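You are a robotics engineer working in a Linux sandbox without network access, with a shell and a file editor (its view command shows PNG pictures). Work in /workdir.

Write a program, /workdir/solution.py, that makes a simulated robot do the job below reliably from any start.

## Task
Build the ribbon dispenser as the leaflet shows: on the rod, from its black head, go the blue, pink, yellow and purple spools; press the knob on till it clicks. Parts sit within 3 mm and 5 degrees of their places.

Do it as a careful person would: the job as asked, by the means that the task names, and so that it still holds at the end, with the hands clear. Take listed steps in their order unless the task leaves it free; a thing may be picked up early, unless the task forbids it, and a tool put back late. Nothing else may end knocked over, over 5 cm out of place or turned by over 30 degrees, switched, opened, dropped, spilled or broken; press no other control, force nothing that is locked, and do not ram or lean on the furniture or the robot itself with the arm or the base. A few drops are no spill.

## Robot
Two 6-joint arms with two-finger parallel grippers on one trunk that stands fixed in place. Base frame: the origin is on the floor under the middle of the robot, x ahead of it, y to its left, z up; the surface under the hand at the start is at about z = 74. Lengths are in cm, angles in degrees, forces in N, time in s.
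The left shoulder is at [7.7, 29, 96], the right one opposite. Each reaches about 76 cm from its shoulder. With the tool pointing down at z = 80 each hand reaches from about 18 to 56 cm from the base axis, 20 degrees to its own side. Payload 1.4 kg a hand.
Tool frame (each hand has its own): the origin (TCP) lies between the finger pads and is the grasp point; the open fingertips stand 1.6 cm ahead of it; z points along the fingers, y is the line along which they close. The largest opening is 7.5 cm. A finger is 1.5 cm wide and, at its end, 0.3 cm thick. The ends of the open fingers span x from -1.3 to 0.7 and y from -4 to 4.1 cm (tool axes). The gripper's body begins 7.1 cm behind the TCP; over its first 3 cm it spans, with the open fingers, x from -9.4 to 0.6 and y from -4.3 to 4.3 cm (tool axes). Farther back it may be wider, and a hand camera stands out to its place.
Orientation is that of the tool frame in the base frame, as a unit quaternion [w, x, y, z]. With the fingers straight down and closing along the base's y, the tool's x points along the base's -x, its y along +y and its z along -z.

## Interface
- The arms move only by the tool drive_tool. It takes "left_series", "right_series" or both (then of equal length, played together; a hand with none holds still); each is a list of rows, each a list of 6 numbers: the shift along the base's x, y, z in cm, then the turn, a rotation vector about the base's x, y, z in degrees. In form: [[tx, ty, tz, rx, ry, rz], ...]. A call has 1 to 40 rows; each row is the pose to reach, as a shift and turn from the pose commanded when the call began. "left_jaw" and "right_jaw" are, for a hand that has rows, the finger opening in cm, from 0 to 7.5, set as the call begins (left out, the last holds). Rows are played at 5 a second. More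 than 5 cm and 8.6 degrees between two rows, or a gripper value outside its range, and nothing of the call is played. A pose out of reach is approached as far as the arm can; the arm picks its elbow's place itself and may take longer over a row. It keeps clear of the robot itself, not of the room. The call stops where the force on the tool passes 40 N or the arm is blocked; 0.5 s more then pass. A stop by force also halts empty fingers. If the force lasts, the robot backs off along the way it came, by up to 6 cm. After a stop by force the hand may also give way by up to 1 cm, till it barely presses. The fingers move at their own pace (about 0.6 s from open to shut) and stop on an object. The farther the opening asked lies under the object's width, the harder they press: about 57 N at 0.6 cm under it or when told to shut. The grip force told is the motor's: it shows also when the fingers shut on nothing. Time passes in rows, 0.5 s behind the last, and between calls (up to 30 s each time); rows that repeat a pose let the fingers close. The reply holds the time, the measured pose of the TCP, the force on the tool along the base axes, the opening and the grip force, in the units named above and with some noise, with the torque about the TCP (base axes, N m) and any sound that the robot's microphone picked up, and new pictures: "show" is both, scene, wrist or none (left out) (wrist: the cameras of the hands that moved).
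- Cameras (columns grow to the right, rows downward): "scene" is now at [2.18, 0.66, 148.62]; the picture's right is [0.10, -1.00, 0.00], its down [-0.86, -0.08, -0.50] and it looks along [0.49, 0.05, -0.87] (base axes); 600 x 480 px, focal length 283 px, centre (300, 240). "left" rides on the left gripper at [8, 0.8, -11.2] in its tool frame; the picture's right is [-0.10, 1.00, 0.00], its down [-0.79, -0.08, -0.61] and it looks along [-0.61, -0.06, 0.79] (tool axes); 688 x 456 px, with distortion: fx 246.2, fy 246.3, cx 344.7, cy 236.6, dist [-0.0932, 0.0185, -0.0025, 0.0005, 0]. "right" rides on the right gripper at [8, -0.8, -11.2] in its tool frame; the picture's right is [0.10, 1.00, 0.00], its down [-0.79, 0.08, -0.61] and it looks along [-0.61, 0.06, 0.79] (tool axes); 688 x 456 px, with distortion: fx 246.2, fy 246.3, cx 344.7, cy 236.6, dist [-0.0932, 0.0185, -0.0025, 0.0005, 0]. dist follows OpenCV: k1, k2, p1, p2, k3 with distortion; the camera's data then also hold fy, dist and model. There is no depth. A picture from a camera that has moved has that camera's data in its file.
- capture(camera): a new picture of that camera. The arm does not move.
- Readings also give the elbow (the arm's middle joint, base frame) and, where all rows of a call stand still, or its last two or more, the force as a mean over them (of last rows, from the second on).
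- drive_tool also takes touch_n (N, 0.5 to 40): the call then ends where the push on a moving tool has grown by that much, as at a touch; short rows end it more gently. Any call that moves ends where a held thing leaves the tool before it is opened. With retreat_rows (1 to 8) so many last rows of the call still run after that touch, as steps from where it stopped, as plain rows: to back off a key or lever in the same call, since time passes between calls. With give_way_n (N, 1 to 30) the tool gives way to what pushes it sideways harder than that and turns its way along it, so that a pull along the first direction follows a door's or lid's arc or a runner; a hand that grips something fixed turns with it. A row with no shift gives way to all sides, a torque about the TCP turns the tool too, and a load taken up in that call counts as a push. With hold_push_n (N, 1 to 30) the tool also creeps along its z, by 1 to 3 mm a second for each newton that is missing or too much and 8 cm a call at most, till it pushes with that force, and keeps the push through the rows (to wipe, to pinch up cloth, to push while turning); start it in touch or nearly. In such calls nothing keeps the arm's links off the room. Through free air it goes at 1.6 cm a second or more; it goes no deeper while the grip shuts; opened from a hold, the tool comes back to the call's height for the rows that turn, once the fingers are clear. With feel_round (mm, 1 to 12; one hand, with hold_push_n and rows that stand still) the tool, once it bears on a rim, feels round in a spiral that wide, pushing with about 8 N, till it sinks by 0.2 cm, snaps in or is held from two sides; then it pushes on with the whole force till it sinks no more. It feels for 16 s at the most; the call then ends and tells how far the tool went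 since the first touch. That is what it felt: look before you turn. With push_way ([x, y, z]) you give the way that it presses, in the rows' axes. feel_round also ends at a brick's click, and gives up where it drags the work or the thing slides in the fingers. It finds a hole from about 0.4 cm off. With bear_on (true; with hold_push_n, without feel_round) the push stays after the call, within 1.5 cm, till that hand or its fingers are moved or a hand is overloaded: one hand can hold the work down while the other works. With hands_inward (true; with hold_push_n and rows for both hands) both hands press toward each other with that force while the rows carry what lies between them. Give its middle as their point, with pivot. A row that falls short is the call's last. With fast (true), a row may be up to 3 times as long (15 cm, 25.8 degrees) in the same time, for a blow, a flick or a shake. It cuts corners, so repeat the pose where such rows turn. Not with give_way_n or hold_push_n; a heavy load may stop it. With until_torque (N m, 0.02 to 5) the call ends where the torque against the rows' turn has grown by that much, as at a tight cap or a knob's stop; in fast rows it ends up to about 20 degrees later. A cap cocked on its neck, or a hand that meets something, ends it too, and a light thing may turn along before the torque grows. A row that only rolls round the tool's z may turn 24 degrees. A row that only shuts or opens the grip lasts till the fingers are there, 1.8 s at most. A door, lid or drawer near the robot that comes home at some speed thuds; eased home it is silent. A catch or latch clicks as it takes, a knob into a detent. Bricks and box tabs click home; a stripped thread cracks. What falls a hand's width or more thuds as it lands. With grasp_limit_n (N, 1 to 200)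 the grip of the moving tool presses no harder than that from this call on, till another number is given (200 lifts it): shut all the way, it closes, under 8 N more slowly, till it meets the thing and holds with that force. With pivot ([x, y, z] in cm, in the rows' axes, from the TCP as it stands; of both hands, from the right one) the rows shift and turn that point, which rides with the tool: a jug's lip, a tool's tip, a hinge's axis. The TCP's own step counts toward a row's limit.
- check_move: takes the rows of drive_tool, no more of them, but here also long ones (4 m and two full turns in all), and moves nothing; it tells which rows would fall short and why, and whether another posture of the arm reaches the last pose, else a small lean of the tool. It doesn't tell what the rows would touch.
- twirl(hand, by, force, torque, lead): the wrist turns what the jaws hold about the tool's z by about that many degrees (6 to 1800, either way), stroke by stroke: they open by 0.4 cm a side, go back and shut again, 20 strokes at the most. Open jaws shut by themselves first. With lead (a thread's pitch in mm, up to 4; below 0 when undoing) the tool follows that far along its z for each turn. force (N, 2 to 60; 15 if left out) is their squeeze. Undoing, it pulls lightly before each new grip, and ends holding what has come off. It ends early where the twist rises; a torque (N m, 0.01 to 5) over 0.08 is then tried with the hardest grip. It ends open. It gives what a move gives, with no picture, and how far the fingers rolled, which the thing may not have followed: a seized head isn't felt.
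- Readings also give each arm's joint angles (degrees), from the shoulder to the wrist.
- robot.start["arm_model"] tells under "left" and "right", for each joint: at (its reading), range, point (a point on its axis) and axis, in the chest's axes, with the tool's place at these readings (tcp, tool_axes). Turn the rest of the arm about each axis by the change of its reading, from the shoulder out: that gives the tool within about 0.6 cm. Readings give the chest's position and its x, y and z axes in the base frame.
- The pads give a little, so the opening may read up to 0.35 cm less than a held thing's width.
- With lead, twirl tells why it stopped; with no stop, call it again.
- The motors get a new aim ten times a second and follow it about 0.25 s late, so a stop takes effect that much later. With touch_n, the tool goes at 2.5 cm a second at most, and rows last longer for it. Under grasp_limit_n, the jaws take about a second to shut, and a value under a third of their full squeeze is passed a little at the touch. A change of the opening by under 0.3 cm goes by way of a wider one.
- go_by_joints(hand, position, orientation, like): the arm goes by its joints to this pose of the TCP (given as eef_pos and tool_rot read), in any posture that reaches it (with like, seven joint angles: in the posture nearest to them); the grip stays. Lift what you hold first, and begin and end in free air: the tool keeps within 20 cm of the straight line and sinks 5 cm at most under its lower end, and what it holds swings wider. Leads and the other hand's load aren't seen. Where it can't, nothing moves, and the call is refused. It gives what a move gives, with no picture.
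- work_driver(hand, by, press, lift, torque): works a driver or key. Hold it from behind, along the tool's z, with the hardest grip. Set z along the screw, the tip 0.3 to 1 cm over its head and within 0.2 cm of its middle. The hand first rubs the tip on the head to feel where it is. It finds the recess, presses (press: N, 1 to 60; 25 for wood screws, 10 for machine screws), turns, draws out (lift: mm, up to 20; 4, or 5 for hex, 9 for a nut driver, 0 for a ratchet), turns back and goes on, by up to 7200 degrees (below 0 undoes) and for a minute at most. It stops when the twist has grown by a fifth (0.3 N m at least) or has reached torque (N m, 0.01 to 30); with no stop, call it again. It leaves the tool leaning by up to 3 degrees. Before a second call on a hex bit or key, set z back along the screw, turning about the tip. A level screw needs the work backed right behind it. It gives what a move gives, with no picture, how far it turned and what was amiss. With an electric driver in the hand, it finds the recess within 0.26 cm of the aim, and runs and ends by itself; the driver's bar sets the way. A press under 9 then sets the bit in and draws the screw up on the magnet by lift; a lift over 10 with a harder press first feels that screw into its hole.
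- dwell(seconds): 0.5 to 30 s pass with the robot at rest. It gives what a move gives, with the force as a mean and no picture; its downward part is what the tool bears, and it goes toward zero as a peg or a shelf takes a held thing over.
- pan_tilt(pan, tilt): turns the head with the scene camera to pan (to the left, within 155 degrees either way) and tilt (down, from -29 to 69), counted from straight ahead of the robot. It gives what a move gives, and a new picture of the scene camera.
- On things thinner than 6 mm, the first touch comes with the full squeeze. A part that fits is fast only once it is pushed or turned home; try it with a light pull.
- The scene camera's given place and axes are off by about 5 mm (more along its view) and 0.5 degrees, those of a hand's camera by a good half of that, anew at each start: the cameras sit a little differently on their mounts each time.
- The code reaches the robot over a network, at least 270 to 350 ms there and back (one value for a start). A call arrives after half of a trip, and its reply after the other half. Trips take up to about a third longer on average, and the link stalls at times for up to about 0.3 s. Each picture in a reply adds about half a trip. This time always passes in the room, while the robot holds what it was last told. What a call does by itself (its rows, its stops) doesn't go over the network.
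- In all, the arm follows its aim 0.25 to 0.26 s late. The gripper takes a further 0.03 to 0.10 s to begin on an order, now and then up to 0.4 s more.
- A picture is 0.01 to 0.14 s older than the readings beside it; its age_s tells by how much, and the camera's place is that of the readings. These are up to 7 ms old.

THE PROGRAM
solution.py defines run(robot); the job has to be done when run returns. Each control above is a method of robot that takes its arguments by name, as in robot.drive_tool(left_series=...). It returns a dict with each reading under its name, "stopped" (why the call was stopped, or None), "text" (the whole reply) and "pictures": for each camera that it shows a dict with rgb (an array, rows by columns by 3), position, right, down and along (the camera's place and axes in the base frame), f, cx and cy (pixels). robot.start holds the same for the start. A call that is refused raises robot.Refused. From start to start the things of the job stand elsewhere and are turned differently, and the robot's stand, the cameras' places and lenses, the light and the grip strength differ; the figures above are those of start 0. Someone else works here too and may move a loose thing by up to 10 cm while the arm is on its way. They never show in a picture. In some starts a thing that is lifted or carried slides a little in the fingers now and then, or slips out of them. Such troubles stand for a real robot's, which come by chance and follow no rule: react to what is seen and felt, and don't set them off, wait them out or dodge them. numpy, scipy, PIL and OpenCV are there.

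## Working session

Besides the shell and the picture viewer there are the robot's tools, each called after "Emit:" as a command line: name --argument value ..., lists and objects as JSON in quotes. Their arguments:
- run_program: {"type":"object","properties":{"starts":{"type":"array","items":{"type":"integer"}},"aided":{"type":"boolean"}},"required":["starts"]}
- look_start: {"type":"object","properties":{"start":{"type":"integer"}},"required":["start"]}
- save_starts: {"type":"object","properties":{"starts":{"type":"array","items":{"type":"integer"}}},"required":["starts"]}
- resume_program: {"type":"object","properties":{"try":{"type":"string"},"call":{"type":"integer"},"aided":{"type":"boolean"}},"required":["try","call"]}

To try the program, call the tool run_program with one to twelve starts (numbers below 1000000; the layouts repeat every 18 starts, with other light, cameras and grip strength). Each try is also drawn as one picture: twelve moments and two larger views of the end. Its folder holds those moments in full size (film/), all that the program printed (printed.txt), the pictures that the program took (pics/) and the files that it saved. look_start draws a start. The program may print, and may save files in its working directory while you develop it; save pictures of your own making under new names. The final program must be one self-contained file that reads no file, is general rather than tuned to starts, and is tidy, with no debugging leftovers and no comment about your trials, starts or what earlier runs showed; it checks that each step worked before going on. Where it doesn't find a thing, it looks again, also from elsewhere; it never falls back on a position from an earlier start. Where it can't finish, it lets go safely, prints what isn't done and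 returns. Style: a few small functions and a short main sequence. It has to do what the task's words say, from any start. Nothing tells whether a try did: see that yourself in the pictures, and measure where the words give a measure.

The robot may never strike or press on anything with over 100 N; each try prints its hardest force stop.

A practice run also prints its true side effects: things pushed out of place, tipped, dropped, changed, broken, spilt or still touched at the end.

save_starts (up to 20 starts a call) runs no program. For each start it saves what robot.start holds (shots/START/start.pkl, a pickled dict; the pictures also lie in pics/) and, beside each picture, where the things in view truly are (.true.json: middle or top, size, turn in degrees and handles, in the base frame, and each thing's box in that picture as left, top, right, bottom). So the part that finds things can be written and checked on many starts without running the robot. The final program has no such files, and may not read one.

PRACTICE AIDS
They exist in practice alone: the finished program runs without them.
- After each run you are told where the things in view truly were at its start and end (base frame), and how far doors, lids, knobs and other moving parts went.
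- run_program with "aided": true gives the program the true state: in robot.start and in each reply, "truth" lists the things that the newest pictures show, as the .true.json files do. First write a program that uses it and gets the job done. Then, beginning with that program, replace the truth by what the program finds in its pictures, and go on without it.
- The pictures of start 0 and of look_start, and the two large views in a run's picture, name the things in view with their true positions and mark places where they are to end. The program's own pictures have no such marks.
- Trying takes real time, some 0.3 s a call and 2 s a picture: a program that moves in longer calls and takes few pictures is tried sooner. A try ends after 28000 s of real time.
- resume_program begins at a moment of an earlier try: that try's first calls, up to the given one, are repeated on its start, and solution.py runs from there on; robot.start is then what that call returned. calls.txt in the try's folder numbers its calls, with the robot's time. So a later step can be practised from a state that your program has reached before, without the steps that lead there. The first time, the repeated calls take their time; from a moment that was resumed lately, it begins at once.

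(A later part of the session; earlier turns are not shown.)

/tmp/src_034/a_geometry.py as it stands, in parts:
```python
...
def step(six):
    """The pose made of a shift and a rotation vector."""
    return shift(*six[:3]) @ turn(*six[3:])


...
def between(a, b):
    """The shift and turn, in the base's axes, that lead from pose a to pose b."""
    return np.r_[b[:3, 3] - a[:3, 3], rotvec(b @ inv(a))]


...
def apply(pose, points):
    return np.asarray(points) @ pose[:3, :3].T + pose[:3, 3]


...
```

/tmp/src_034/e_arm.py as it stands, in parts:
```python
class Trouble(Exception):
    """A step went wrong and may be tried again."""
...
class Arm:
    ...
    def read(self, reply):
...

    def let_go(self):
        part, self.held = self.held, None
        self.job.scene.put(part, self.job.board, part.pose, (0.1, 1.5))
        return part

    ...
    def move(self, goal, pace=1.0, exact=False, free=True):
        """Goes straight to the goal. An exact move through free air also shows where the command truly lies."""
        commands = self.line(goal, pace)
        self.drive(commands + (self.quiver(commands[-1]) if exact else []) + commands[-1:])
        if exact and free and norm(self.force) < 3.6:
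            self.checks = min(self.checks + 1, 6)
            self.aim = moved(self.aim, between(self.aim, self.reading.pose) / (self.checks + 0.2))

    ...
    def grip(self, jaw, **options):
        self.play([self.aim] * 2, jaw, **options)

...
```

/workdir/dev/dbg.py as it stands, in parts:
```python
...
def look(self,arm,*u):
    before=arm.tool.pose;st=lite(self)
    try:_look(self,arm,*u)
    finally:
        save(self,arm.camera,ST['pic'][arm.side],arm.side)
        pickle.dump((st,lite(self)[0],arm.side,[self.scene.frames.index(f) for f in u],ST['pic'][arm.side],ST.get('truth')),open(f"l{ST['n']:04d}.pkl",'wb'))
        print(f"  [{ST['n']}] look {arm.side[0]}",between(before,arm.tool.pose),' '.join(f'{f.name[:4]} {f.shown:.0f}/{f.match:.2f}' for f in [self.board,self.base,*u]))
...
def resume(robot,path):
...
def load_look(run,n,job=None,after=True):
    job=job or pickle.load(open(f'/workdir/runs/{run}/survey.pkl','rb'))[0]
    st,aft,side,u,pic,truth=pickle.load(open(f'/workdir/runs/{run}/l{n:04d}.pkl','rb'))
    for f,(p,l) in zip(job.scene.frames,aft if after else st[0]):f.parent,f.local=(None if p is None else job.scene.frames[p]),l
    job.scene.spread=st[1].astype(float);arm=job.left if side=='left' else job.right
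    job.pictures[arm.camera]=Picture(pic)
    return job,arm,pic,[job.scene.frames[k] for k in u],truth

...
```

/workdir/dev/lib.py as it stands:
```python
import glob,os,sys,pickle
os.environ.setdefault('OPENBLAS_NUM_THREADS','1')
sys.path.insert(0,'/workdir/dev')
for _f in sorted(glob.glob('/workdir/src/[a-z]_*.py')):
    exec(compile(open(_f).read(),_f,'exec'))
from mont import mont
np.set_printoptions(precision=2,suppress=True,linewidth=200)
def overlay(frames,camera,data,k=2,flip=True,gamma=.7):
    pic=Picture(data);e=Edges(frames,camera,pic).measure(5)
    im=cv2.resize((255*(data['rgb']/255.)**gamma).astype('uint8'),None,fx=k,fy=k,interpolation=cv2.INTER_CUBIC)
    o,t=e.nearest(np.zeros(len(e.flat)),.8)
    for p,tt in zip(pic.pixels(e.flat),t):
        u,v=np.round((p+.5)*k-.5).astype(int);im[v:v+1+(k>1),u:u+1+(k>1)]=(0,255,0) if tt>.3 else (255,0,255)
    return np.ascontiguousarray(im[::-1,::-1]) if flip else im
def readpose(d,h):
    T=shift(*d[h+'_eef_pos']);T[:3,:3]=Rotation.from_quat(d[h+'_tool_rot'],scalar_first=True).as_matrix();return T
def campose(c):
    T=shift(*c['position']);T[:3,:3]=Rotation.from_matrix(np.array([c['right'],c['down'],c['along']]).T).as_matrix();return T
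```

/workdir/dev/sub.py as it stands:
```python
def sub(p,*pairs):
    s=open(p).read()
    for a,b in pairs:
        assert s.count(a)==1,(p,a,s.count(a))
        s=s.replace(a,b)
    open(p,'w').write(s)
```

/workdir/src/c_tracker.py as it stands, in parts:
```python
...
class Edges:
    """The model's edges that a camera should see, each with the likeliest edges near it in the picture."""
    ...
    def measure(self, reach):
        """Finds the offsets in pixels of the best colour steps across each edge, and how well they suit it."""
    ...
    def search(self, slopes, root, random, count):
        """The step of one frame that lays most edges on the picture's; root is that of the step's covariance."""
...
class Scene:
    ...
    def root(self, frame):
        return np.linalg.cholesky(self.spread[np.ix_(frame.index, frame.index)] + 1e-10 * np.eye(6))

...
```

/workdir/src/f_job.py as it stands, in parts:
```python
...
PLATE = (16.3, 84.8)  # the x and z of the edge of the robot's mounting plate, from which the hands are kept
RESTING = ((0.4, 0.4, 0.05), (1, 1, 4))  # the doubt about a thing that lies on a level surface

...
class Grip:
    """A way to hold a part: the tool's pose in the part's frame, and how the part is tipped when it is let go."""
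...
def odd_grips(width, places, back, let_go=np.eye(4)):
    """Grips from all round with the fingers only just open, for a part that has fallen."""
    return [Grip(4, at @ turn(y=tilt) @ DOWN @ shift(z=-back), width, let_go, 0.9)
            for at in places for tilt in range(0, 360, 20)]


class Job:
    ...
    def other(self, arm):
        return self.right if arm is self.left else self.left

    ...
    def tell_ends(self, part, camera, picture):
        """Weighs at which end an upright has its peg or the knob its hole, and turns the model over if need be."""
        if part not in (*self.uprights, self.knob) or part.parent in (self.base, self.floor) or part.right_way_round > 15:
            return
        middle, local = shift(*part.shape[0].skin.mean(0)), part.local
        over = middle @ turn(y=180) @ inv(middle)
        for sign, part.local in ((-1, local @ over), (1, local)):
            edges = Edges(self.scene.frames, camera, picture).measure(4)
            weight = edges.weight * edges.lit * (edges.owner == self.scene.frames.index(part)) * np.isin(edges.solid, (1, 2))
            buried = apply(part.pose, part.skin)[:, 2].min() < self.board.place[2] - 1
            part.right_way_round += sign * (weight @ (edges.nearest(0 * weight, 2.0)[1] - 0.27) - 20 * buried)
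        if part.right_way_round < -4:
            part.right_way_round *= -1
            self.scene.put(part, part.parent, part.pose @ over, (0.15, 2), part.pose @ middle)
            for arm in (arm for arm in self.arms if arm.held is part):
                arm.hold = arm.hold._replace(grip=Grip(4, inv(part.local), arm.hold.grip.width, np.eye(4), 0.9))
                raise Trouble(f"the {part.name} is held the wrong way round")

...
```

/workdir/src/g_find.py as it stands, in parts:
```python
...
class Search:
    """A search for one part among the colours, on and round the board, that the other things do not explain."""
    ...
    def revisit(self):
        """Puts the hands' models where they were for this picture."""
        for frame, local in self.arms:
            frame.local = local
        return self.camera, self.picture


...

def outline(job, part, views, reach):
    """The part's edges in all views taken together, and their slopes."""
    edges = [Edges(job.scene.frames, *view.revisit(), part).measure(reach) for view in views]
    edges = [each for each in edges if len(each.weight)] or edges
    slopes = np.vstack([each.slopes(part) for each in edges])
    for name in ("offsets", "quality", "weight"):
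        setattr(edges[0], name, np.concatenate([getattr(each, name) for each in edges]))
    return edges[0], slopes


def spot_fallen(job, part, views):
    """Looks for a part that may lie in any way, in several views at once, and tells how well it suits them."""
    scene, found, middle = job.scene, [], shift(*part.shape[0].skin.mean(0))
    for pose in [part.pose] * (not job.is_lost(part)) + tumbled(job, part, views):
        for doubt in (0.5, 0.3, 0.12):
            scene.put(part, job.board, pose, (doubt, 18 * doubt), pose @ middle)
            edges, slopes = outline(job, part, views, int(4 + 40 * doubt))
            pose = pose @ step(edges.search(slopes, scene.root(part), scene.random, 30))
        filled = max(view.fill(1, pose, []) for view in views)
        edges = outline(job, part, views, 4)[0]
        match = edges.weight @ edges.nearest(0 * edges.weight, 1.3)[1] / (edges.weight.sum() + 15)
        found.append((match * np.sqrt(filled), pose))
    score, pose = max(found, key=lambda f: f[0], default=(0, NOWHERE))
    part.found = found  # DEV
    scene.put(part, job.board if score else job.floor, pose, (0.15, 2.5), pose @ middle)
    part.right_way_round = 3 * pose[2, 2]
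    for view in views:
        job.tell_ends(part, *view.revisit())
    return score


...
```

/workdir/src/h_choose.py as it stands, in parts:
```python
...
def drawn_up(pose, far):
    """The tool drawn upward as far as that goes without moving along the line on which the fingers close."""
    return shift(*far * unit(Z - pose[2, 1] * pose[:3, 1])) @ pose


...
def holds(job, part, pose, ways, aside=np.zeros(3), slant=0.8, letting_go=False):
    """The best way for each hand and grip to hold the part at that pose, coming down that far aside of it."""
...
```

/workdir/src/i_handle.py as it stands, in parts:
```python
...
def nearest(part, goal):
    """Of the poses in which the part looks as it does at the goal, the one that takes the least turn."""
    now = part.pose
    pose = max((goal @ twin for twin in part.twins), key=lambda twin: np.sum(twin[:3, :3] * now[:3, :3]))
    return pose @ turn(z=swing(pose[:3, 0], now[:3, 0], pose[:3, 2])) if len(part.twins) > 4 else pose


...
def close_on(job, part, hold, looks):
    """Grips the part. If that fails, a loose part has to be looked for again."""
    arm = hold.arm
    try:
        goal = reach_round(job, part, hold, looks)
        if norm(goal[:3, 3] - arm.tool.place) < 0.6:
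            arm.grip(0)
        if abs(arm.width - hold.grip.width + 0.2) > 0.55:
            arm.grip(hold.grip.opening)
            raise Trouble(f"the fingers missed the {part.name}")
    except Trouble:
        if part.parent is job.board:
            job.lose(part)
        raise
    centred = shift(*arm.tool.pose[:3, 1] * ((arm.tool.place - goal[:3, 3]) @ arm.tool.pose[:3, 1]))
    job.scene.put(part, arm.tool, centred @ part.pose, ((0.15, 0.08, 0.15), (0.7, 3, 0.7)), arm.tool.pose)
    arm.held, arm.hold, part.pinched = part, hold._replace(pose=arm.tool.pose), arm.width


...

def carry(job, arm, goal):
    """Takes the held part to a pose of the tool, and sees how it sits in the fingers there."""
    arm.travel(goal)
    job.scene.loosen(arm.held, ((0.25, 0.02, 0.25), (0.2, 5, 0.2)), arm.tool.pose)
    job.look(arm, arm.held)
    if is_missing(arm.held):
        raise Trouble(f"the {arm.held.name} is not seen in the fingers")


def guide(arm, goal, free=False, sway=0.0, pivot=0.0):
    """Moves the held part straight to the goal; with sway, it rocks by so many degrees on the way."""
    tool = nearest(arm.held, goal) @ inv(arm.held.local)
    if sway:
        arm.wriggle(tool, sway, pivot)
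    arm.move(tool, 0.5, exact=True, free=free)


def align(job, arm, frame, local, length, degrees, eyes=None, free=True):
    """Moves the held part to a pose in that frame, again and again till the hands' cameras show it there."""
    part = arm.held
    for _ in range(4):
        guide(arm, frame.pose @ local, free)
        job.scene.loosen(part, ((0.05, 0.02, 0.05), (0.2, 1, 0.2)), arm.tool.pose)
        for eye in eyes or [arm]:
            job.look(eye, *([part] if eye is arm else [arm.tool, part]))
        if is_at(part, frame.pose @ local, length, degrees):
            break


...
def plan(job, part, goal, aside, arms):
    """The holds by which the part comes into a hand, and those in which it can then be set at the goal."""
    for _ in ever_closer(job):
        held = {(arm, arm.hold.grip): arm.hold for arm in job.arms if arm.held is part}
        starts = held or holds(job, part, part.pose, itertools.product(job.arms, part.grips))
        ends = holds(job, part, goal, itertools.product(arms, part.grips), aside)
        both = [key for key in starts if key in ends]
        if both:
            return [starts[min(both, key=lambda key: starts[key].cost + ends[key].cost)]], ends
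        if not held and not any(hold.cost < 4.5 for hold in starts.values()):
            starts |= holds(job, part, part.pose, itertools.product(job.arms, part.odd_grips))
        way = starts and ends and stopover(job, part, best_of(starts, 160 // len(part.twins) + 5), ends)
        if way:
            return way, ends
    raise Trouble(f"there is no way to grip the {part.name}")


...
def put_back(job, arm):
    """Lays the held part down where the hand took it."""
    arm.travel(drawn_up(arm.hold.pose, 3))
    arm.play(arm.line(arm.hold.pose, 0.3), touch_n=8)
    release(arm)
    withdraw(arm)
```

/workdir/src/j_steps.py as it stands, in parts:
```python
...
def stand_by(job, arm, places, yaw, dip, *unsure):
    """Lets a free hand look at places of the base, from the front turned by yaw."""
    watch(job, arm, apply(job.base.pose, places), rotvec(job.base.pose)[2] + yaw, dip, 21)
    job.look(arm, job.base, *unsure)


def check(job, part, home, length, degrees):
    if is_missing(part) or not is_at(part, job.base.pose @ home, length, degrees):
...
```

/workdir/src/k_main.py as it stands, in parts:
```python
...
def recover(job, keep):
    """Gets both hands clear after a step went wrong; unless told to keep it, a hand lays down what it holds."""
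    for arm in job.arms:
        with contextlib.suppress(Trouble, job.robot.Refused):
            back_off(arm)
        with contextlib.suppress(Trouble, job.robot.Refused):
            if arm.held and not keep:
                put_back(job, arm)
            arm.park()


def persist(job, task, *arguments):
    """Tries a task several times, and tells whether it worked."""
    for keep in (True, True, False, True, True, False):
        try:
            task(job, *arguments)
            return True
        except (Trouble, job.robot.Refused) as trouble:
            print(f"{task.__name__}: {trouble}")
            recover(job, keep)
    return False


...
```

```bash
cd /workdir; python - <<'E'
import sys; sys.path.insert(0,'dev')
from sub import sub
sub('src/g_find.py',
('''def outline(job, part, views, reach):
    """The part's edges in all views taken together, and their slopes."""
    edges = [Edges(job.scene.frames, *view.revisit(), part).measure(reach) for view in views]
''','''def outline(job, part, views, reach):
    """The part's edges in all views (each a camera and its picture) taken together, and their slopes."""
    edges = [Edges(job.scene.frames, *view, part).measure(reach) for view in views]
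'''),
("outline(job, part, views, int(4 + 40 * doubt))","outline(job, part, map(Search.revisit, views), int(4 + 40 * doubt))"),
("edges = outline(job, part, views, 4)[0]","edges = outline(job, part, map(Search.revisit, views), 4)[0]"))
sub('src/i_handle.py',
('''def carry(job, arm, goal):''','''def follow_slide(job, arm, eyes):
    """Finds in those hands' last pictures whether the held part has slid down in the fingers, and how far."""
    scene, part, found = job.scene, arm.held, []
    views, before = [(eye.camera, job.pictures[eye.camera]) for eye in eyes], (part.local, scene.spread.copy())
    for slid in (0, -0.7, -1.4, *np.arange(0.5, 4.6 if part in job.uprights else 2.1, 0.5)):
        pose = drawn_up(arm.tool.pose, -slid) @ before[0]
        for doubt in (0.35, 0.1):
            scene.put(part, arm.tool, pose, ((doubt, 0.04, doubt), (0.5, 18 * doubt, 0.5)), arm.tool.pose)
            edges, slopes = outline(job, part, views, int(4 + 50 * doubt))
            pose = pose @ step(edges.search(slopes, scene.root(part), scene.random, 30))
        part.local = inv(arm.tool.pose) @ pose
        edges = outline(job, part, views, 4)[0]
        far = norm(apply(part.local, part.skin.mean(0)) - apply(before[0], part.skin.mean(0))) > 0.35
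        found.append((edges.weight * edges.lit @ (edges.nearest(0 * edges.weight, 1.3)[1] - 0.3) - 5 * far, far, part.local))
    _, far, part.local = max(found, key=lambda each: each[0])
    part.found = found  # DEV
    if not far:
        part.local, scene.spread = before
    for view in views * int(far):
        scene.fit(*view)


def carry(job, arm, goal):'''),
('''    job.look(arm, arm.held)
    if is_missing''','''    job.look(arm, arm.held)
    follow_slide(job, arm, [arm])
    if is_missing'''))
sub('src/j_steps.py',('''    job.look(arm, job.base, *unsure)
''','''    job.look(arm, job.base, *unsure)
    if job.other(arm).held in unsure:
        follow_slide(job, job.other(arm), job.arms)
'''))
E
cat > dev/t3.py <<'E'
import sys;sys.path.insert(0,'/workdir/dev')
from dbg import *
import dbg,glob,re
job=resume(None,'runs/037_start29/step0.pkl')
OFF=float(sys.argv[1])
def test(run,n,n2):
    _,arm,pic,u,_=load_look(run,n,job)
    if not u or u[0].parent is not arm.tool:return ''
    part=arm.held=u[0];s='%s%d'%(part.name[:2],n)
    for eyes in ([arm],job.arms):
        if len(eyes)==2:
            _,a2,_,u2,_=load_look(run,n2,job)
            if a2 is arm or part not in u2:break
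        for a in job.arms:
            for f in a.fingers:f.pinched=a is arm
        c=apply(part.pose,part.skin.mean(0));l=part.local
        part.local=inv(arm.tool.pose)@drawn_up(arm.tool.pose,OFF)@part.local
        follow_slide(job,arm,eyes)
        F=sorted(part.found,key=lambda f:-f[0]);m=part.skin.mean(0)
        rival=[f[0] for f in F if norm(apply(f[2],m)-apply(F[0][2],m))>.35]
        s+=':%.1f(%.0f>%.0f)'%(norm(c-apply(part.pose,m)),F[0][0],rival[0])
    return s
for a in sys.argv[2:]:
    L=open(f'runs/{a}/log.txt').read().splitlines();out=[];t=time.time()
    for i,l in enumerate(L):
        if 'grip 2' in l:
            ns=[int(re.search(r'\[(\d+)\]',m)[1]) for m in L[i+1:i+12] if ' look ' in m]
            if len(ns)>1 and not any('grip 2' in m for m in L[i+1:i+4]):out.append(test(a,*ns[:2]))
    print(a,*filter(None,out),'%.0fs'%(time.time()-t))
E
(python dev/t3.py 0 037_start29 037_start35 037_start32 034_start13 034_start2 027_start2 & python dev/t3.py 1.1 034_start13 026_start7 026_start5 >/tmp/o2; wait; cat /tmp/o2) 2>&1 | sed 's/0\././g' | tail -20
```

```text
    if len(ns)>1 and not any('grip 2' in m for m in L[i+1:i+4]):out.append(test(a,*ns[:2]))
                                                                           ~~~~^^^^^^^^^^^
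  File "/workdir/dev/t3.py", line 18, in test
    follow_slide(job,arm,eyes)
    ~~~~~~~~~~~~^^^^^^^^^^^^^^
  File "/workdir/src/i_handle.py", line 79, in follow_slide
    found.append((edges.weight * edges.lit @ (edges.nearest(0 * edges.weight, 1.3)[1] - .3) - 5 * far, far, part.local))
                  ~~~~~~~~~~~~~^~~~~~~~~~~
ValueError: operands could not be broadcast together with shapes (138,) (72,) 
Traceback (most recent call last):
  File "/workdir/dev/t3.py", line 28, in <module>
    if len(ns)>1 and not any('grip 2' in m for m in L[i+1:i+4]):out.append(test(a,*ns[:2]))
                                                                           ~~~~^^^^^^^^^^^
  File "/workdir/dev/t3.py", line 18, in test
    follow_slide(job,arm,eyes)
    ~~~~~~~~~~~~^^^^^^^^^^^^^^
  File "/workdir/src/i_handle.py", line 79, in follow_slide
    found.append((edges.weight * edges.lit @ (edges.nearest(0 * edges.weight, 1.3)[1] - .3) - 5 * far, far, part.local))
                  ~~~~~~~~~~~~~^~~~~~~~~~~
ValueError: operands could not be broadcast together with shapes (180,) (78,) 
```

```bash
cd /workdir; sed -i 's/for name in ("offsets", "quality", "weight"):/for name in ("offsets", "quality", "weight", "lit"):/' src/g_find.py
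(python dev/t3.py 0 037_start29 037_start35 037_start32 034_start13 034_start2 027_start2 & python dev/t3.py 1.1 034_start13 026_start7 026_start5 >/tmp/o2; wait; cat /tmp/o2) 2>&1 | sed 's/0\././g' | tail -20
```

```text
037_start29 up38:.0(32>17):.0(53>25) up81:.0(25>18):3.7(32>32) up110:1.2(18>16):3.2(29>26) up133:1.5(22>19):3.1(33>32) 4s
037_start35 up47:.0(32>29) up57:.0(49>25):.0(83>38) up90:.0(29>19):1.7(61>40) up166:1.7(14>10):.4(47>32) up227:.0(25>24):.0(59>25) 5s
037_start32 up40:2.3(18>18):2.0(53>24) up52:1.3(23>21):1.5(48>26) 2s
034_start13 up21:.0(35>29):.0(69>29) up54:.0(29>24):.0(70>34) bl88:.0(41>4) bl98:.0(66>10) pi113:.0(54>16) pi123:.0(63>28) ye141:.0(45>33) ye151:.0(64>13) pu175:.0(58>38) pu186:.0(63>26) ro220:.0(41>35):.0(78>39) kn268:.0(8>-7):.0(14>-4) ha304:.0(59>41):.0(98>41) 5s
034_start2 up36:.0(51>17):.0(65>21) up92:.0(36>29):.0(69>40) bl143:.0(41>34) bl154:.0(67>28) pi171:.0(27>22) pi182:.0(64>37) ye215:.0(30>9) ye226:.0(69>1) pu256:.0(44>35) pu267:.0(61>31) ro301:.0(9>-6):.0(40>-20) kn358:.0(10>-6):.0(11>-3) 5s
027_start2 up36:.0(52>15):.0(70>20) up85:.0(52>19):.0(64>23) up157:.0(53>21):.0(66>24) up212:.0(52>26):.0(67>28) 4s
034_start13 up21:.0(30>29):.1(64>29) up54:.0(25>19):.1(65>34) bl88:.0(38>-12) bl98:.0(61>2) pi113:.1(49>12) pi123:.0(58>-21) ye141:.0(40>27) ye151:.0(59>-16) pu175:.0(53>4) pu186:.0(58>-17) ro220:.2(42>30):.1(75>27) kn268:.1(3>-4):.0(8>-4) ha304:.0(54>32):.1(93>46) 7s
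026_start7 up20:.0(39>34):.0(70>49) up51:.6(35>34):.1(72>39) bl84:.0(43>24) bl94:.0(58>33) pi114:.1(44>39) pi124:.0(56>-24) ye140:.3(23>18) ye151:.0(56>-22) pu172:.0(48>10) pu183:.0(60>-8) ye205:1.1(3>1) ye227:.4(3>3) ro263:.1(36>30):.1(62>37) kn311:.1(2>-3):.0(9>-5) pi350:1.1(9>3) ha367:.0(47>22):.1(84>20) 8s
026_start5 up27:1.1(24>22):.1(32>23) up98:.0(29>24):.1(51>32) bl119:.0(25>-8) bl128:.0(59>-2) pi145:.0(31>22) pi155:.0(56>-2) ye171:.0(29>12) ye182:.0(57>2) pu199:.0(42>0) pu209:.0(61>-6) pi233:1.1(12>-1) ro252:.1(37>35):.1(77>34) kn300:1.1(-1>-3):.1(3>-2) ha339:.0(43>28):.1(89>22) 7s
```

```bash
cd /workdir; python - <<'E'
import sys; sys.path.insert(0,'dev')
from sub import sub
sub('src/i_handle.py',
('''        if norm(goal[:3, 3] - arm.tool.place) < 0.6:
            arm.grip(0)
        if abs(arm.width - hold.grip.width + 0.2) > 0.55:
            arm.grip(hold.grip.opening)
            raise Trouble(f"the fingers missed the {part.name}")
    except Trouble:
''','''        for rise in (0.2, 0.4, None):
            if norm(goal[:3, 3] - arm.tool.place) < 0.6:
                arm.grip(0)
            excess = arm.width - hold.grip.width
            if -0.75 < excess < 0.35:
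                break
            arm.grip(hold.grip.opening)
            if excess < 0 or not rise:
                hold.grip.cost += 1.5
                raise Trouble(f"the fingers missed the {part.name}")
            arm.move(drawn_up(goal, rise), exact=True)
    except Trouble:
'''),
('''    job.scene.put(part, arm.tool, centred @ part.pose, ((0.15, 0.08, 0.15), (0.7, 3, 0.7)), arm.tool.pose)''',
'''    job.scene.put(part, arm.tool, centred @ goal @ inv(hold.grip.tool), ((0.15, 0.08, 0.15), (0.7, 3, 0.7)), arm.tool.pose)'''),
('''    for view in views * int(far):
        scene.fit(*view)
''','''    for view in views * int(far):
        scene.fit(*view)
    off = between(arm.hold.grip.tool, inv(part.local))
    if norm(off[:3]) > 0.7 or norm(off[3:]) > 9:
        arm.revise_grip(3 * norm(off[:3]))
        raise Trouble(f"the {part.name} has slid in the fingers")
'''),
('''        guide(arm, frame.pose @ local, free)
''','''        guide(arm, frame.pose @ local, free)
        if free and norm(arm.force) > 12:
            raise Trouble(f"the {part.name} bears on something")
'''),
('''        ends = holds(job, part, goal, itertools.product(arms, part.grips), aside)
''','''        good_enough = [(arm, grip) for arm, grip in held if arm in arms and grip.cost < POOR]
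        ends = holds(job, part, goal, [*itertools.product(arms, part.grips), *good_enough], aside)
'''),
("hold.cost < 4.5 for","hold.cost < POOR + 0.5 for"))
sub('src/f_job.py',
('''                arm.hold = arm.hold._replace(grip=Grip(4, inv(part.local), arm.hold.grip.width, np.eye(4), 0.9))
''','''                arm.revise_grip(POOR)
                arm.hold.grip.let_go = np.eye(4)
'''),
("return [Grip(4, at","return [Grip(POOR, at"),
('''RESTING = (''','''POOR = 4  # the cost of a grip that will do to carry a part, but not to fit it
RESTING = ('''))
sub('src/e_arm.py',
('''    def let_go(self):''','''    def revise_grip(self, drawback):
        """Plans from now on with the part as it is seen to sit in the fingers."""
        old = self.hold.grip
        self.hold = self.hold._replace(grip=Grip(old.cost + drawback, inv(self.held.local), old.width, old.let_go, 1.2))

    def let_go(self):'''))
sub('src/k_main.py',
('''            if arm.held and not keep:
                put_back(job, arm)
''','''            if arm.held and keep:
                arm.revise_grip(POOR / 3)
            elif arm.held:
                put_back(job, arm)
'''),
("for keep in (True, True, False, True, True, False):","for keep in (True, True, True, True, False) * 2:"))
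E
grep -h -B3 " miss " runs/02[67]*/log.txt runs/03[046]*/log.txt | grep drive | grep -oE "\[[-0-9. ]+\]$" | tr -d '[]' | awk '{printf "%d\n", sqrt($1*$1+$2*$2+$3*$3)}' | sort -n | uniq -c | tr '\n' ';' | tr -s ' '; grep -n "def between" -A6 src/a_geometry.py
```

```text
 57 0; 274 1; 143 2; 47 3; 6 4; 1 6; 1 20; 1 22; 1 30; 1 34;46:def between(a, b):
47-    """The shift and turn, in the base's axes, that lead from pose a to pose b."""
48-    return np.r_[b[:3, 3] - a[:3, 3], rotvec(b @ inv(a))]
49-
50-
51-def moved(pose, six):
52-    """The pose after a shift and a turn in the base's axes."""
```

```bash
cd /workdir; sed -i 's/norm(arm.force) > 12/norm(arm.force) > 9/; s/arm.revise_grip(3 \* norm/arm.revise_grip(2 * norm/' src/i_handle.py; cat >> dev/dbg.py <<'E'
_fs=lib.follow_slide
def fs(job,arm,eyes):
    part=arm.held;l=part.local
    try:_fs(job,arm,eyes)
    finally:print('   inhand',part.name,between(arm.hold.grip.tool,inv(part.local)),'SLIDE %s'%between(l,part.local) if l is not part.local else '')
lib.follow_slide=fs
E
python dev/p.py 0 2>&1 | tail -12 | cut -c1-150; dev/go "troubles=16"
```

```text
-- 0
upr | l1 w1.0 c.3 z[ .3 . -.9] | l w1.0 c1.3 z[ .3 . -.9] | 1s
upr | l0 w1.0 c.0 z[ .2 . -1. ] | l w1.0 c.1 z[ .2 . -1. ] | 1s
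blu | r3 w5.2 c1.3 z[ .8 .2 -.6] | r3 w5.2 c1.9 z[-.1 -.4 -.9] | r4 w5.2 c.0 z[ .2 .3 -1. ] | r w5.2 c1.3 z[ .2 .3 -.9] | [  4. -24.   4.] | True | 10
pin | r1 w5.2 c.9 z[ .6 -.5 -.7] | r1 w5.2 c.7 z[-.4 .2 -.9] | r4 w5.2 c.0 z[ .3 -.2 -1. ] | r w5.2 c1.6 z[ .  .3 -1. ] | [ -4. -15.   4.] | True | 10
yel | r1 w5.2 c.9 z[ .3 .7 -.7] | r1 w5.2 c.6 z[-.2 .4 -.9] | r4 w5.2 c.0 z[ .2 -.3 -1. ] | r w5.2 c1.8 z[ .  .3 -1. ] | [  2. -15.   4.] | True | 10s
pur | r0 w5.2 c.7 z[ .4 -.6 -.7] | r0 w5.2 c.0 z[ . -.5 -.9] | r10 w5.2 c1.5 z[ . . -1.] | r w5.2 c3.6 z[ . . -1.] | [ -4. -24.   4.] | True | 6s
rod | l0 w2.38 c.7 z[-. -.5 -.9] | l w2.38 c1.3 z[-. -.5 -.9] | 2s
kno | r0 w2.4 c1.8 z[-.2 .4 -.9] | r w2.4 c.9 z[-.  .9 -.5] | 5s
han | l0 w2.0 c1.1 z[-. -.3 -1. ] | l w2.0 c.8 z[-. -.3 -1. ] | 1s
```

Emit:
run_program --starts '[2,3,32,6,11,17]' --aided true

```text
start 2: the program ran to its end; ended at 1517 s after 488 calls; force stops 0; side effects: none; picture: runs/038_start2/film.png
truly, at the start (base frame, cm): dispenser upright middle [50.0, 6.5, 80.0], turned -90.0 degrees; dispenser upright middle [50.0, 12.5, 80.0], turned -90.0 degrees; blue ribbon spool middle [51.0, -35.0, 75.9], turned -90.0 degrees; pink ribbon spool middle [42.5, -26.0, 75.9], turned -90.0 degrees; yellow ribbon spool middle [51.0, -26.0, 75.9], turned -90.0 degrees; purple ribbon spool middle [42.5, -35.0, 75.9], turned -90.0 degrees; steel spool rod middle [40.7, 13.1, 76.6], turned 0.0 degrees; dispenser handle middle [40.5, -8.0, 75.2], turned -90.0 degrees; red rod knob middle [40.5, -20.0, 75.5], turned -90.0 degrees; dispenser base middle [50.0, -10.0, 76.1], turned -90.0 degrees; ribbon project board middle [46.5, -10.0, 75.5], turned -90.0 degrees
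truly, at the end (base frame, cm): dispenser upright middle [50.1, -16.1, 80.6], turned -90.0 degrees; dispenser upright middle [50.0, -3.9, 80.6], turned -90.0 degrees; blue ribbon spool middle [50.0, -5.7, 79.7], turned 0.0 degrees; pink ribbon spool middle [50.0, -8.3, 79.7], turned 180.0 degrees; yellow ribbon spool middle [50.0, -11.0, 79.7], turned 0.0 degrees; purple ribbon spool middle [50.0, -13.9, 79.7], turned 0.0 degrees; steel spool rod middle [50.1, -9.6, 79.6], turned 0.0 degrees; dispenser handle middle [43.5, -9.1, 79.2], turned -177.0 degrees; red rod knob middle [50.1, -17.5, 79.6], turned 0.0 degrees; red napkin middle [41.4, -59.5, 75.7], its own corners [[47.9, -49.8, 74.5], [43.7, -56.4, 74.0], [33.7, -69.0, 74.1], [45.9, -58.3, 77.8]], 28% lying open

start 3: the program ran to its end; ended at 1242 s after 397 calls; force stops 0; side effects: none; picture: runs/038_start3/film.png
truly, at the start (base frame, cm): dispenser upright middle [50.0, 16.5, 80.0], turned -90.0 degrees; dispenser upright middle [50.0, 22.5, 80.0], turned -90.0 degrees; blue ribbon spool middle [51.0, -25.0, 75.9], turned -90.0 degrees; pink ribbon spool middle [42.5, -16.0, 75.9], turned -90.0 degrees; yellow ribbon spool middle [51.0, -16.0, 75.9], turned -90.0 degrees; purple ribbon spool middle [42.5, -25.0, 75.9], turned -90.0 degrees; steel spool rod middle [40.7, 23.1, 76.6], turned 0.0 degrees; dispenser handle middle [40.5, 2.0, 75.2], turned -90.0 degrees; red rod knob middle [31.1, 5.0, 74.9], turned 178.0 degrees; red napkin middle [41.4, -49.5, 75.7], its own corners [[47.9, -39.8, 74.5], [43.7, -46.4, 74.0], [33.7, -59.0, 74.1], [45.9, -48.3, 77.8]], 28% lying open; ribbon project board middle [46.5, 0.0, 75.5], turned -90.0 degrees; dispenser base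 middle [50.0, 0.0, 76.1], turned -90.0 degrees; folded cream t-shirt middle [62.3, -49.3, 77.1], turned -89.0 degrees; folded cream t-shirt middle [61.6, -48.8, 75.0], turned -91.0 degrees
truly, at the end (base frame, cm): dispenser upright middle [49.9, -6.0, 80.6], turned -91.0 degrees; dispenser upright middle [50.1, 6.2, 80.6], turned -91.0 degrees; blue ribbon spool middle [50.1, 4.3, 79.7], turned -1.0 degrees; pink ribbon spool middle [50.1, 1.5, 79.7], turned -1.0 degrees; yellow ribbon spool middle [50.0, -1.3, 79.7], turned -1.0 degrees; purple ribbon spool middle [49.9, -4.0, 79.7], turned -1.0 degrees; steel spool rod middle [50.1, 0.5, 79.6], turned -2.0 degrees; dispenser handle middle [50.0, 0.0, 85.0], turned -91.0 degrees; red rod knob middle [49.8, -7.4, 79.6], turned 178.0 degrees; red napkin middle [41.4, -49.5, 75.7], its own corners [[47.9, -39.8, 74.5], [43.7, -46.4, 74.0], [33.7, -59.0, 74.1], [45.9, -48.3, 77.8]], 28% lying open; folded cream t-shirt middle [62.3, -49.3, 77.1], turned -89.0 degrees; folded cream t-shirt middle [61.6, -48.8, 75.0], turned -91.0 degrees

start 32: the program ran to its end; ended at 1170 s after 354 calls; force stops 0; side effects: none; picture: runs/038_start32/film.png
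truly, at the start (base frame, cm): dispenser upright middle [55.0, 21.5, 80.0], turned -90.0 degrees; dispenser upright middle [55.0, 27.5, 80.0], turned -90.0 degrees; blue ribbon spool middle [56.0, -20.0, 75.9], turned -90.0 degrees; pink ribbon spool middle [47.5, -11.0, 75.9], turned -90.0 degrees; yellow ribbon spool middle [56.0, -11.0, 75.9], turned -90.0 degrees; purple ribbon spool middle [47.5, -20.0, 75.9], turned -90.0 degrees; steel spool rod middle [45.7, 28.2, 76.6], turned 0.0 degrees; dispenser handle middle [45.5, 7.0, 75.2], turned -90.0 degrees; red rod knob middle [45.5, -5.0, 75.5], turned -90.0 degrees; red napkin middle [46.4, -44.5, 75.7], its own corners [[53.0, -34.7, 74.5], [48.7, -41.4, 74.0], [38.8, -54.0, 74.1], [50.9, -43.3, 77.8]], 28% lying open
truly, at the end (base frame, cm): dispenser upright middle [55.0, -1.1, 80.6], turned -90.0 degrees; dispenser upright middle [55.0, 11.1, 80.6], turned -91.0 degrees; blue ribbon spool middle [55.0, 9.2, 79.7], turned 0.0 degrees; pink ribbon spool middle [55.0, 6.4, 79.7], turned 0.0 degrees; yellow ribbon spool middle [55.0, 3.6, 79.7], turned 0.0 degrees; purple ribbon spool middle [55.0, 0.7, 79.7], turned 0.0 degrees; steel spool rod middle [37.6, 29.6, 74.8], turned 21.0 degrees; dispenser handle middle [45.5, 7.0, 75.2], turned -90.0 degrees; red rod knob middle [45.5, -5.0, 75.5], turned -90.0 degrees; red napkin middle [46.4, -44.5, 75.7], its own corners [[53.0, -34.7, 74.5], [48.7, -41.4, 74.0], [38.8, -54.0, 74.1], [50.9, -43.3, 77.8]], 28% lying open

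start 6: the program ran to its end; ended at 1053 s after 336 calls; force stops 0; side effects: none; picture: runs/038_start6/film.png
truly, at the start (base frame, cm): dispenser upright middle [40.0, 21.5, 80.0], turned -90.0 degrees; dispenser upright middle [40.0, 27.5, 80.0], turned -90.0 degrees; blue ribbon spool middle [41.0, -20.0, 75.9], turned -90.0 degrees; pink ribbon spool middle [32.5, -11.0, 75.9], turned -90.0 degrees; yellow ribbon spool middle [41.0, -11.0, 75.9], turned -90.0 degrees; purple ribbon spool middle [32.5, -20.0, 75.9], turned -90.0 degrees; steel spool rod middle [30.7, 28.1, 76.6], turned 0.0 degrees; dispenser handle middle [30.5, 7.0, 75.2], turned -90.0 degrees; red rod knob middle [30.5, -5.0, 75.5], turned -90.0 degrees; ribbon project board middle [36.5, 5.0, 75.5], turned -90.0 degrees; dispenser base middle [40.0, 5.0, 76.1], turned -90.0 degrees; dispenser leaflet middle [59.9, 4.7, 87.3], turned -93.0 degrees; red napkin middle [31.4, -44.5, 75.7], its own corners [[37.9, -34.8, 74.5], [33.7, -41.4, 74.0], [23.7, -54.0, 74.1], [35.9, -43.3, 77.8]], 28% lying open
truly, at the end (base frame, cm): dispenser upright middle [40.1, -1.1, 80.6], turned -90.0 degrees; dispenser upright middle [40.0, 11.1, 80.6], turned -90.0 degrees; blue ribbon spool middle [40.0, 9.1, 79.7], turned 0.0 degrees; pink ribbon spool middle [40.0, 6.3, 79.7], turned 0.0 degrees; yellow ribbon spool middle [40.0, 3.5, 79.7], turned 0.0 degrees; purple ribbon spool middle [40.0, 0.7, 79.7], turned 0.0 degrees; steel spool rod middle [40.0, 5.4, 79.6], turned 1.0 degrees; dispenser handle middle [40.0, 5.0, 85.0], turned -90.0 degrees; red rod knob middle [40.1, -2.5, 79.6], turned -179.0 degrees; red napkin middle [31.4, -44.5, 75.7], its own corners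 [[37.9, -34.8, 74.5], [33.7, -41.4, 74.0], [23.7, -54.0, 74.1], [35.9, -43.3, 77.8]], 28% lying open; folded cream t-shirt middle [52.3, -44.3, 77.1], turned -89.0 degrees; folded cream t-shirt middle [51.6, -43.8, 75.0], turned -91.0 degrees; ribbon project board middle [36.5, 5.0, 75.5], turned -90.0 degrees

start 11: the program ran to its end; ended at 1190 s after 364 calls; force stops 0; side effects: none; picture: runs/038_start11/film.png
truly, at the start (base frame, cm): dispenser upright middle [50.0, 26.5, 80.0], turned -90.0 degrees; dispenser upright middle [50.0, 32.5, 80.0], turned -90.0 degrees; blue ribbon spool middle [51.0, -15.0, 75.9], turned -90.0 degrees; pink ribbon spool middle [42.5, -6.0, 75.9], turned -90.0 degrees; yellow ribbon spool middle [51.0, -6.0, 75.9], turned -90.0 degrees; purple ribbon spool middle [42.5, -15.0, 75.9], turned -90.0 degrees; steel spool rod middle [40.7, 33.1, 76.6], turned 0.0 degrees; dispenser handle middle [40.5, 12.0, 75.2], turned -90.0 degrees; red rod knob middle [40.5, 0.0, 75.5], turned -90.0 degrees; red napkin middle [41.4, -39.5, 75.7], its own corners [[48.0, -29.8, 74.5], [43.7, -36.4, 74.0], [33.7, -49.0, 74.1], [45.9, -38.3, 77.8]], 28% lying open; folded cream t-shirt middle [62.3, -39.3, 77.1], turned -89.0 degrees; folded cream t-shirt middle [61.7, -38.8, 75.0], turned -91.0 degrees
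truly, at the end (base frame, cm): dispenser upright middle [50.0, 3.9, 80.6], turned -90.0 degrees; dispenser upright middle [50.0, 16.1, 80.6], turned -90.0 degrees; blue ribbon spool middle [50.0, 14.3, 79.7], turned 0.0 degrees; pink ribbon spool middle [50.0, 11.4, 79.7], turned 0.0 degrees; yellow ribbon spool middle [50.0, 8.6, 79.7], turned 0.0 degrees; purple ribbon spool middle [50.0, 5.7, 79.7], turned 0.0 degrees; steel spool rod middle [50.1, 10.4, 79.6], turned 0.0 degrees; dispenser handle middle [50.0, 9.9, 85.0], turned -90.0 degrees; red rod knob middle [50.0, 2.5, 79.6], turned 180.0 degrees; red napkin middle [41.4, -39.5, 75.7], its own corners [[48.0, -29.8, 74.5], [43.7, -36.4, 74.0], [33.7, -49.0, 74.1], [45.9, -38.3, 77.8]], 28% lying open; folded cream t-shirt middle [62.3, -39.3, 77.1], turned -89.0 degrees; folded cream t-shirt middle [61.7, -38.8, 75.0], turned -91.0 degrees; ribbon project board middle [46.5, 10.0, 75.5], turned -90.0 degrees

start 17: the program ran to its end; ended at 1542 s after 447 calls; force stops 0; side effects: none; picture: runs/038_start17/film.png
truly, at the start (base frame, cm): dispenser upright middle [45.0, 26.5, 80.0], turned -90.0 degrees; dispenser upright middle [45.0, 32.5, 80.0], turned -90.0 degrees; blue ribbon spool middle [46.0, -15.0, 75.9], turned -90.0 degrees; pink ribbon spool middle [37.5, -6.0, 75.9], turned -90.0 degrees; yellow ribbon spool middle [46.0, -6.0, 75.9], turned -90.0 degrees; purple ribbon spool middle [37.5, -15.0, 75.9], turned -90.0 degrees; steel spool rod middle [35.7, 33.2, 76.6], turned 0.0 degrees; dispenser handle middle [35.5, 12.0, 75.2], turned -90.0 degrees; red rod knob middle [35.5, 0.0, 75.5], turned -90.0 degrees; ribbon project board middle [41.5,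 10.0, 75.5], turned -90.0 degrees; dispenser base middle [45.0, 10.0, 76.1], turned -90.0 degrees; red napkin middle [36.4, -39.5, 75.7], its own corners [[43.0, -29.7, 74.5], [38.7, -36.4, 74.0], [28.8, -49.0, 74.1], [40.9, -38.3, 77.8]], 28% lying open; dispenser leaflet middle [70.2, 3.4, 87.3], turned -98.0 degrees; folded cream t-shirt middle [57.3, -39.3, 77.1], turned -89.0 degrees; folded cream t-shirt middle [56.7, -38.7, 75.0], turned -91.0 degrees
truly, at the end (base frame, cm): dispenser upright middle [45.0, 3.9, 80.6], turned -90.0 degrees; dispenser upright middle [45.0, 16.1, 80.6], turned -90.0 degrees; blue ribbon spool middle [45.0, 14.2, 79.7], turned 0.0 degrees; pink ribbon spool middle [45.0, 11.4, 79.7], turned 0.0 degrees; yellow ribbon spool middle [45.0, 8.7, 79.7], turned 0.0 degrees; purple ribbon spool middle [45.0, 5.8, 79.7], turned -180.0 degrees; steel spool rod middle [45.0, 10.4, 79.6], turned 0.0 degrees; dispenser handle middle [45.0, 10.0, 85.0], turned -90.0 degrees; red rod knob middle [45.0, 2.5, 79.6], turned 180.0 degrees; red napkin middle [36.4, -39.5, 75.7], its own corners [[43.0, -29.7, 74.5], [38.7, -36.4, 74.0], [28.8, -49.0, 74.1], [40.9, -38.3, 77.8]], 28% lying open; folded cream t-shirt middle [57.3, -39.3, 77.1], turned -89.0 degrees; folded cream t-shirt middle [56.7, -38.7, 75.0], turned -91.0 degrees; ribbon project board middle [41.5, 10.0, 75.5], turned -90.0 degrees; dispenser base middle [45.0, 10.0, 76.1], turned -90.0 degrees
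```

```bash
cd /workdir; W=120 dev/s2 038_start{2,3,32,6,11,17}
```

```text
== 038_start2
216: [134] drive_tool ['heard: thud', 'stopped in row 19 (right hand): the held thing left the tool; the commanded pose 
218:set_spool: the pink spool slipped out of the fingers
231: FOLLOW pink spool 127 .15 .72 [.12 -.09 -.97 -5.77 31.17 -.26]
597:space_spools: the pink spool is not seen in its place
623:space_spools: the pink spool is not seen in its place
634:space_spools: the pink spool is not seen in its place
645:space_spools: the pink spool is not seen in its place
656:space_spools: the pink spool is not seen in its place
667:space_spools: the pink spool is not seen in its place
678:space_spools: the pink spool is not seen in its place
689:space_spools: the pink spool is not seen in its place
700:space_spools: the pink spool is not seen in its place
711:space_spools: the pink spool is not seen in its place
724:Not done: the last check of the spools
 0:13 1:53 2:88 3:117 4:164 5:192 6:222 7:250 8:296 9:345 10:361 11:387 12:484
718:STEP 12 space_spools False call 484 t1511 cpu192 peg-6.12 peg6.24 bl4.41 pi1.83 ye-1.09 pu-3.91 ro6.67 kn-7.42 ha.35
7 x 608:GAUGE [4.08, 2.16, -2.34, -4.3] R6.1 bl4.1 pi1.3 ye-1.5 pu-4.3 l rod.4 knob-7.5
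== 038_start3
27: FOLLOW rod 169 .09 .67 [-.33 .01 -.14 .5 .07 -.3]
123:set_upright: the upright is not where it should be
138:set_upright: the upright has slid in the fingers
603:The dispenser is built.
 0:12 1:107 2:140 3:168 4:194 5:222 6:252 7:254 8:304 9:337 10:353 11:388 12:392
596:STEP 12 space_spools True call 392 t1226 cpu191 peg-6.06 peg6.12 bl4.14 pi1.48 ye-1.34 pu-4.08 ro6.62 kn-7.42 ha-.07
4 x 595:GAUGE [4.14, 1.48, -1.34, -4.08] R-6.1 L6.1 bl4.2 pi1.4 ye-1.4 pu-4.1 l rod.4 andle-.1 knob-7.5
== 038_start32
239: [145] drive_tool ['right hand out of reach, approached as far as the arm can: row 3 (row 3: joint 4 at its end (1 i
240: [146] drive_tool ['right hand out of reach, approached as far as the arm can: row 1 (row 1: joint 4 at its end (1 i
241: [147] drive_tool ['right hand out of reach, approached as far as the arm can: row 1 (row 1: joint 4 at its end (1 i
244:set_spool: the right arm was stopped
307: [195] drive_tool ['stopped in row 11 (right hand): the held thing left the tool; the commanded pose is now the meas
309:set_spool: the purple spool slipped out of the fingers
409:set_rod: the right hand has no place to look from
420:set_rod: the right hand has no place to look from
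431:set_rod: the right hand has no place to look from
454:set_rod: the right hand has no place to look from
465:set_rod: the right hand has no place to look from
487:set_rod: the right hand has no place to look from
498:set_rod: the right hand has no place to look from
509:set_rod: the right hand has no place to look from
533:set_rod: the right hand has no place to look from
544:set_rod: the right hand has no place to look from
561:Not done: the rod, the knob, the spools' spacing on the rod, the handle, the last check of the spools
 0:12 1:44 2:77 3:104 4:136 5:176 6:231 7:254 8:350
555:STEP 8 set_rod False call 350 t1164 cpu208 peg-6.14 peg6.09 bl4.21 pi1.35 ye-1.31 pu-4.25 | 
2 x 394:GAUGE [4.2, 1.34, -1.32, -4.24] R-6.1 L6.1 bl4.2 pi1.4 ye-1.4 pu-4.3
== 038_start6
512:The dispenser is built.
 0:13 1:48 2:87 3:113 4:141 5:168 6:202 7:217 8:267 9:298 10:301 11:327 12:330
505:STEP 12 space_spools True call 330 t1036 cpu171 peg-6.08 peg6.20 bl4.12 pi1.28 ye-1.52 pu-4.26 ro6.71 kn-7.41 ha.03 
4 x 504:GAUGE [4.12, 1.28, -1.52, -4.26] R-6.1 L6.1 bl4.1 pi1.3 ye-1.5 pu-4.3 l rod.4 andle.0 knob-7.5
== 038_start11
154: [86] drive_tool ['stopped in row 16 (right hand): the held thing left the tool; the commanded pose is now the measu
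156:set_spool: the blue spool slipped out of the fingers
549:The dispenser is built.
 0:13 1:41 2:78 3:127 4:159 5:190 6:224 7:226 8:276 9:307 10:327 11:355 12:358
542:STEP 12 space_spools True call 358 t1172 cpu190 peg-6.06 peg6.08 bl4.22 pi1.40 ye-1.40 pu-4.22 ro6.63 kn-7.40 ha-.08
4 x 541:GAUGE [4.22, 1.4, -1.4, -4.22] L6.1 bl4.3 pi1.4 ye-1.4 pu-4.3 l rod.4 andle-.1 knob-7.5
== 038_start17
177: [104] drive_tool ['stopped in row 9 (right hand): the held thing left the tool; the commanded pose is now the measu
179:set_spool: the blue spool slipped out of the fingers
210: [125] drive_tool ['stopped in row 12 (right hand): the held thing left the tool; the commanded pose is now the meas
212:set_spool: the blue spool slipped out of the fingers
317: [200] drive_tool ['stopped in row 12 (right hand): the held thing left the tool; the commanded pose is now the meas
319:set_spool: the yellow spool slipped out of the fingers
399: [259] drive_tool ['heard: thud', 'stopped in row 20 (right hand): the held thing left the tool; the commanded pose 
401:set_spool: the purple spool slipped out of the fingers
668:The dispenser is built.
 0:13 1:62 2:96 3:165 4:193 5:242 6:308 7:327 8:375 9:409 10:412 11:438 12:441
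661:STEP 12 space_spools True call 441 t1524 cpu263 peg-6.06 peg6.16 bl4.18 pi1.40 ye-1.28 pu-4.16 ro6.72 kn-7.42 ha-.04
4 x 660:GAUGE [4.18, 1.4, -1.28, -4.16] L6.1 bl4.2 pi1.4 ye-1.3 pu-4.2 l rod.4 andle.0 knob-7.5
```

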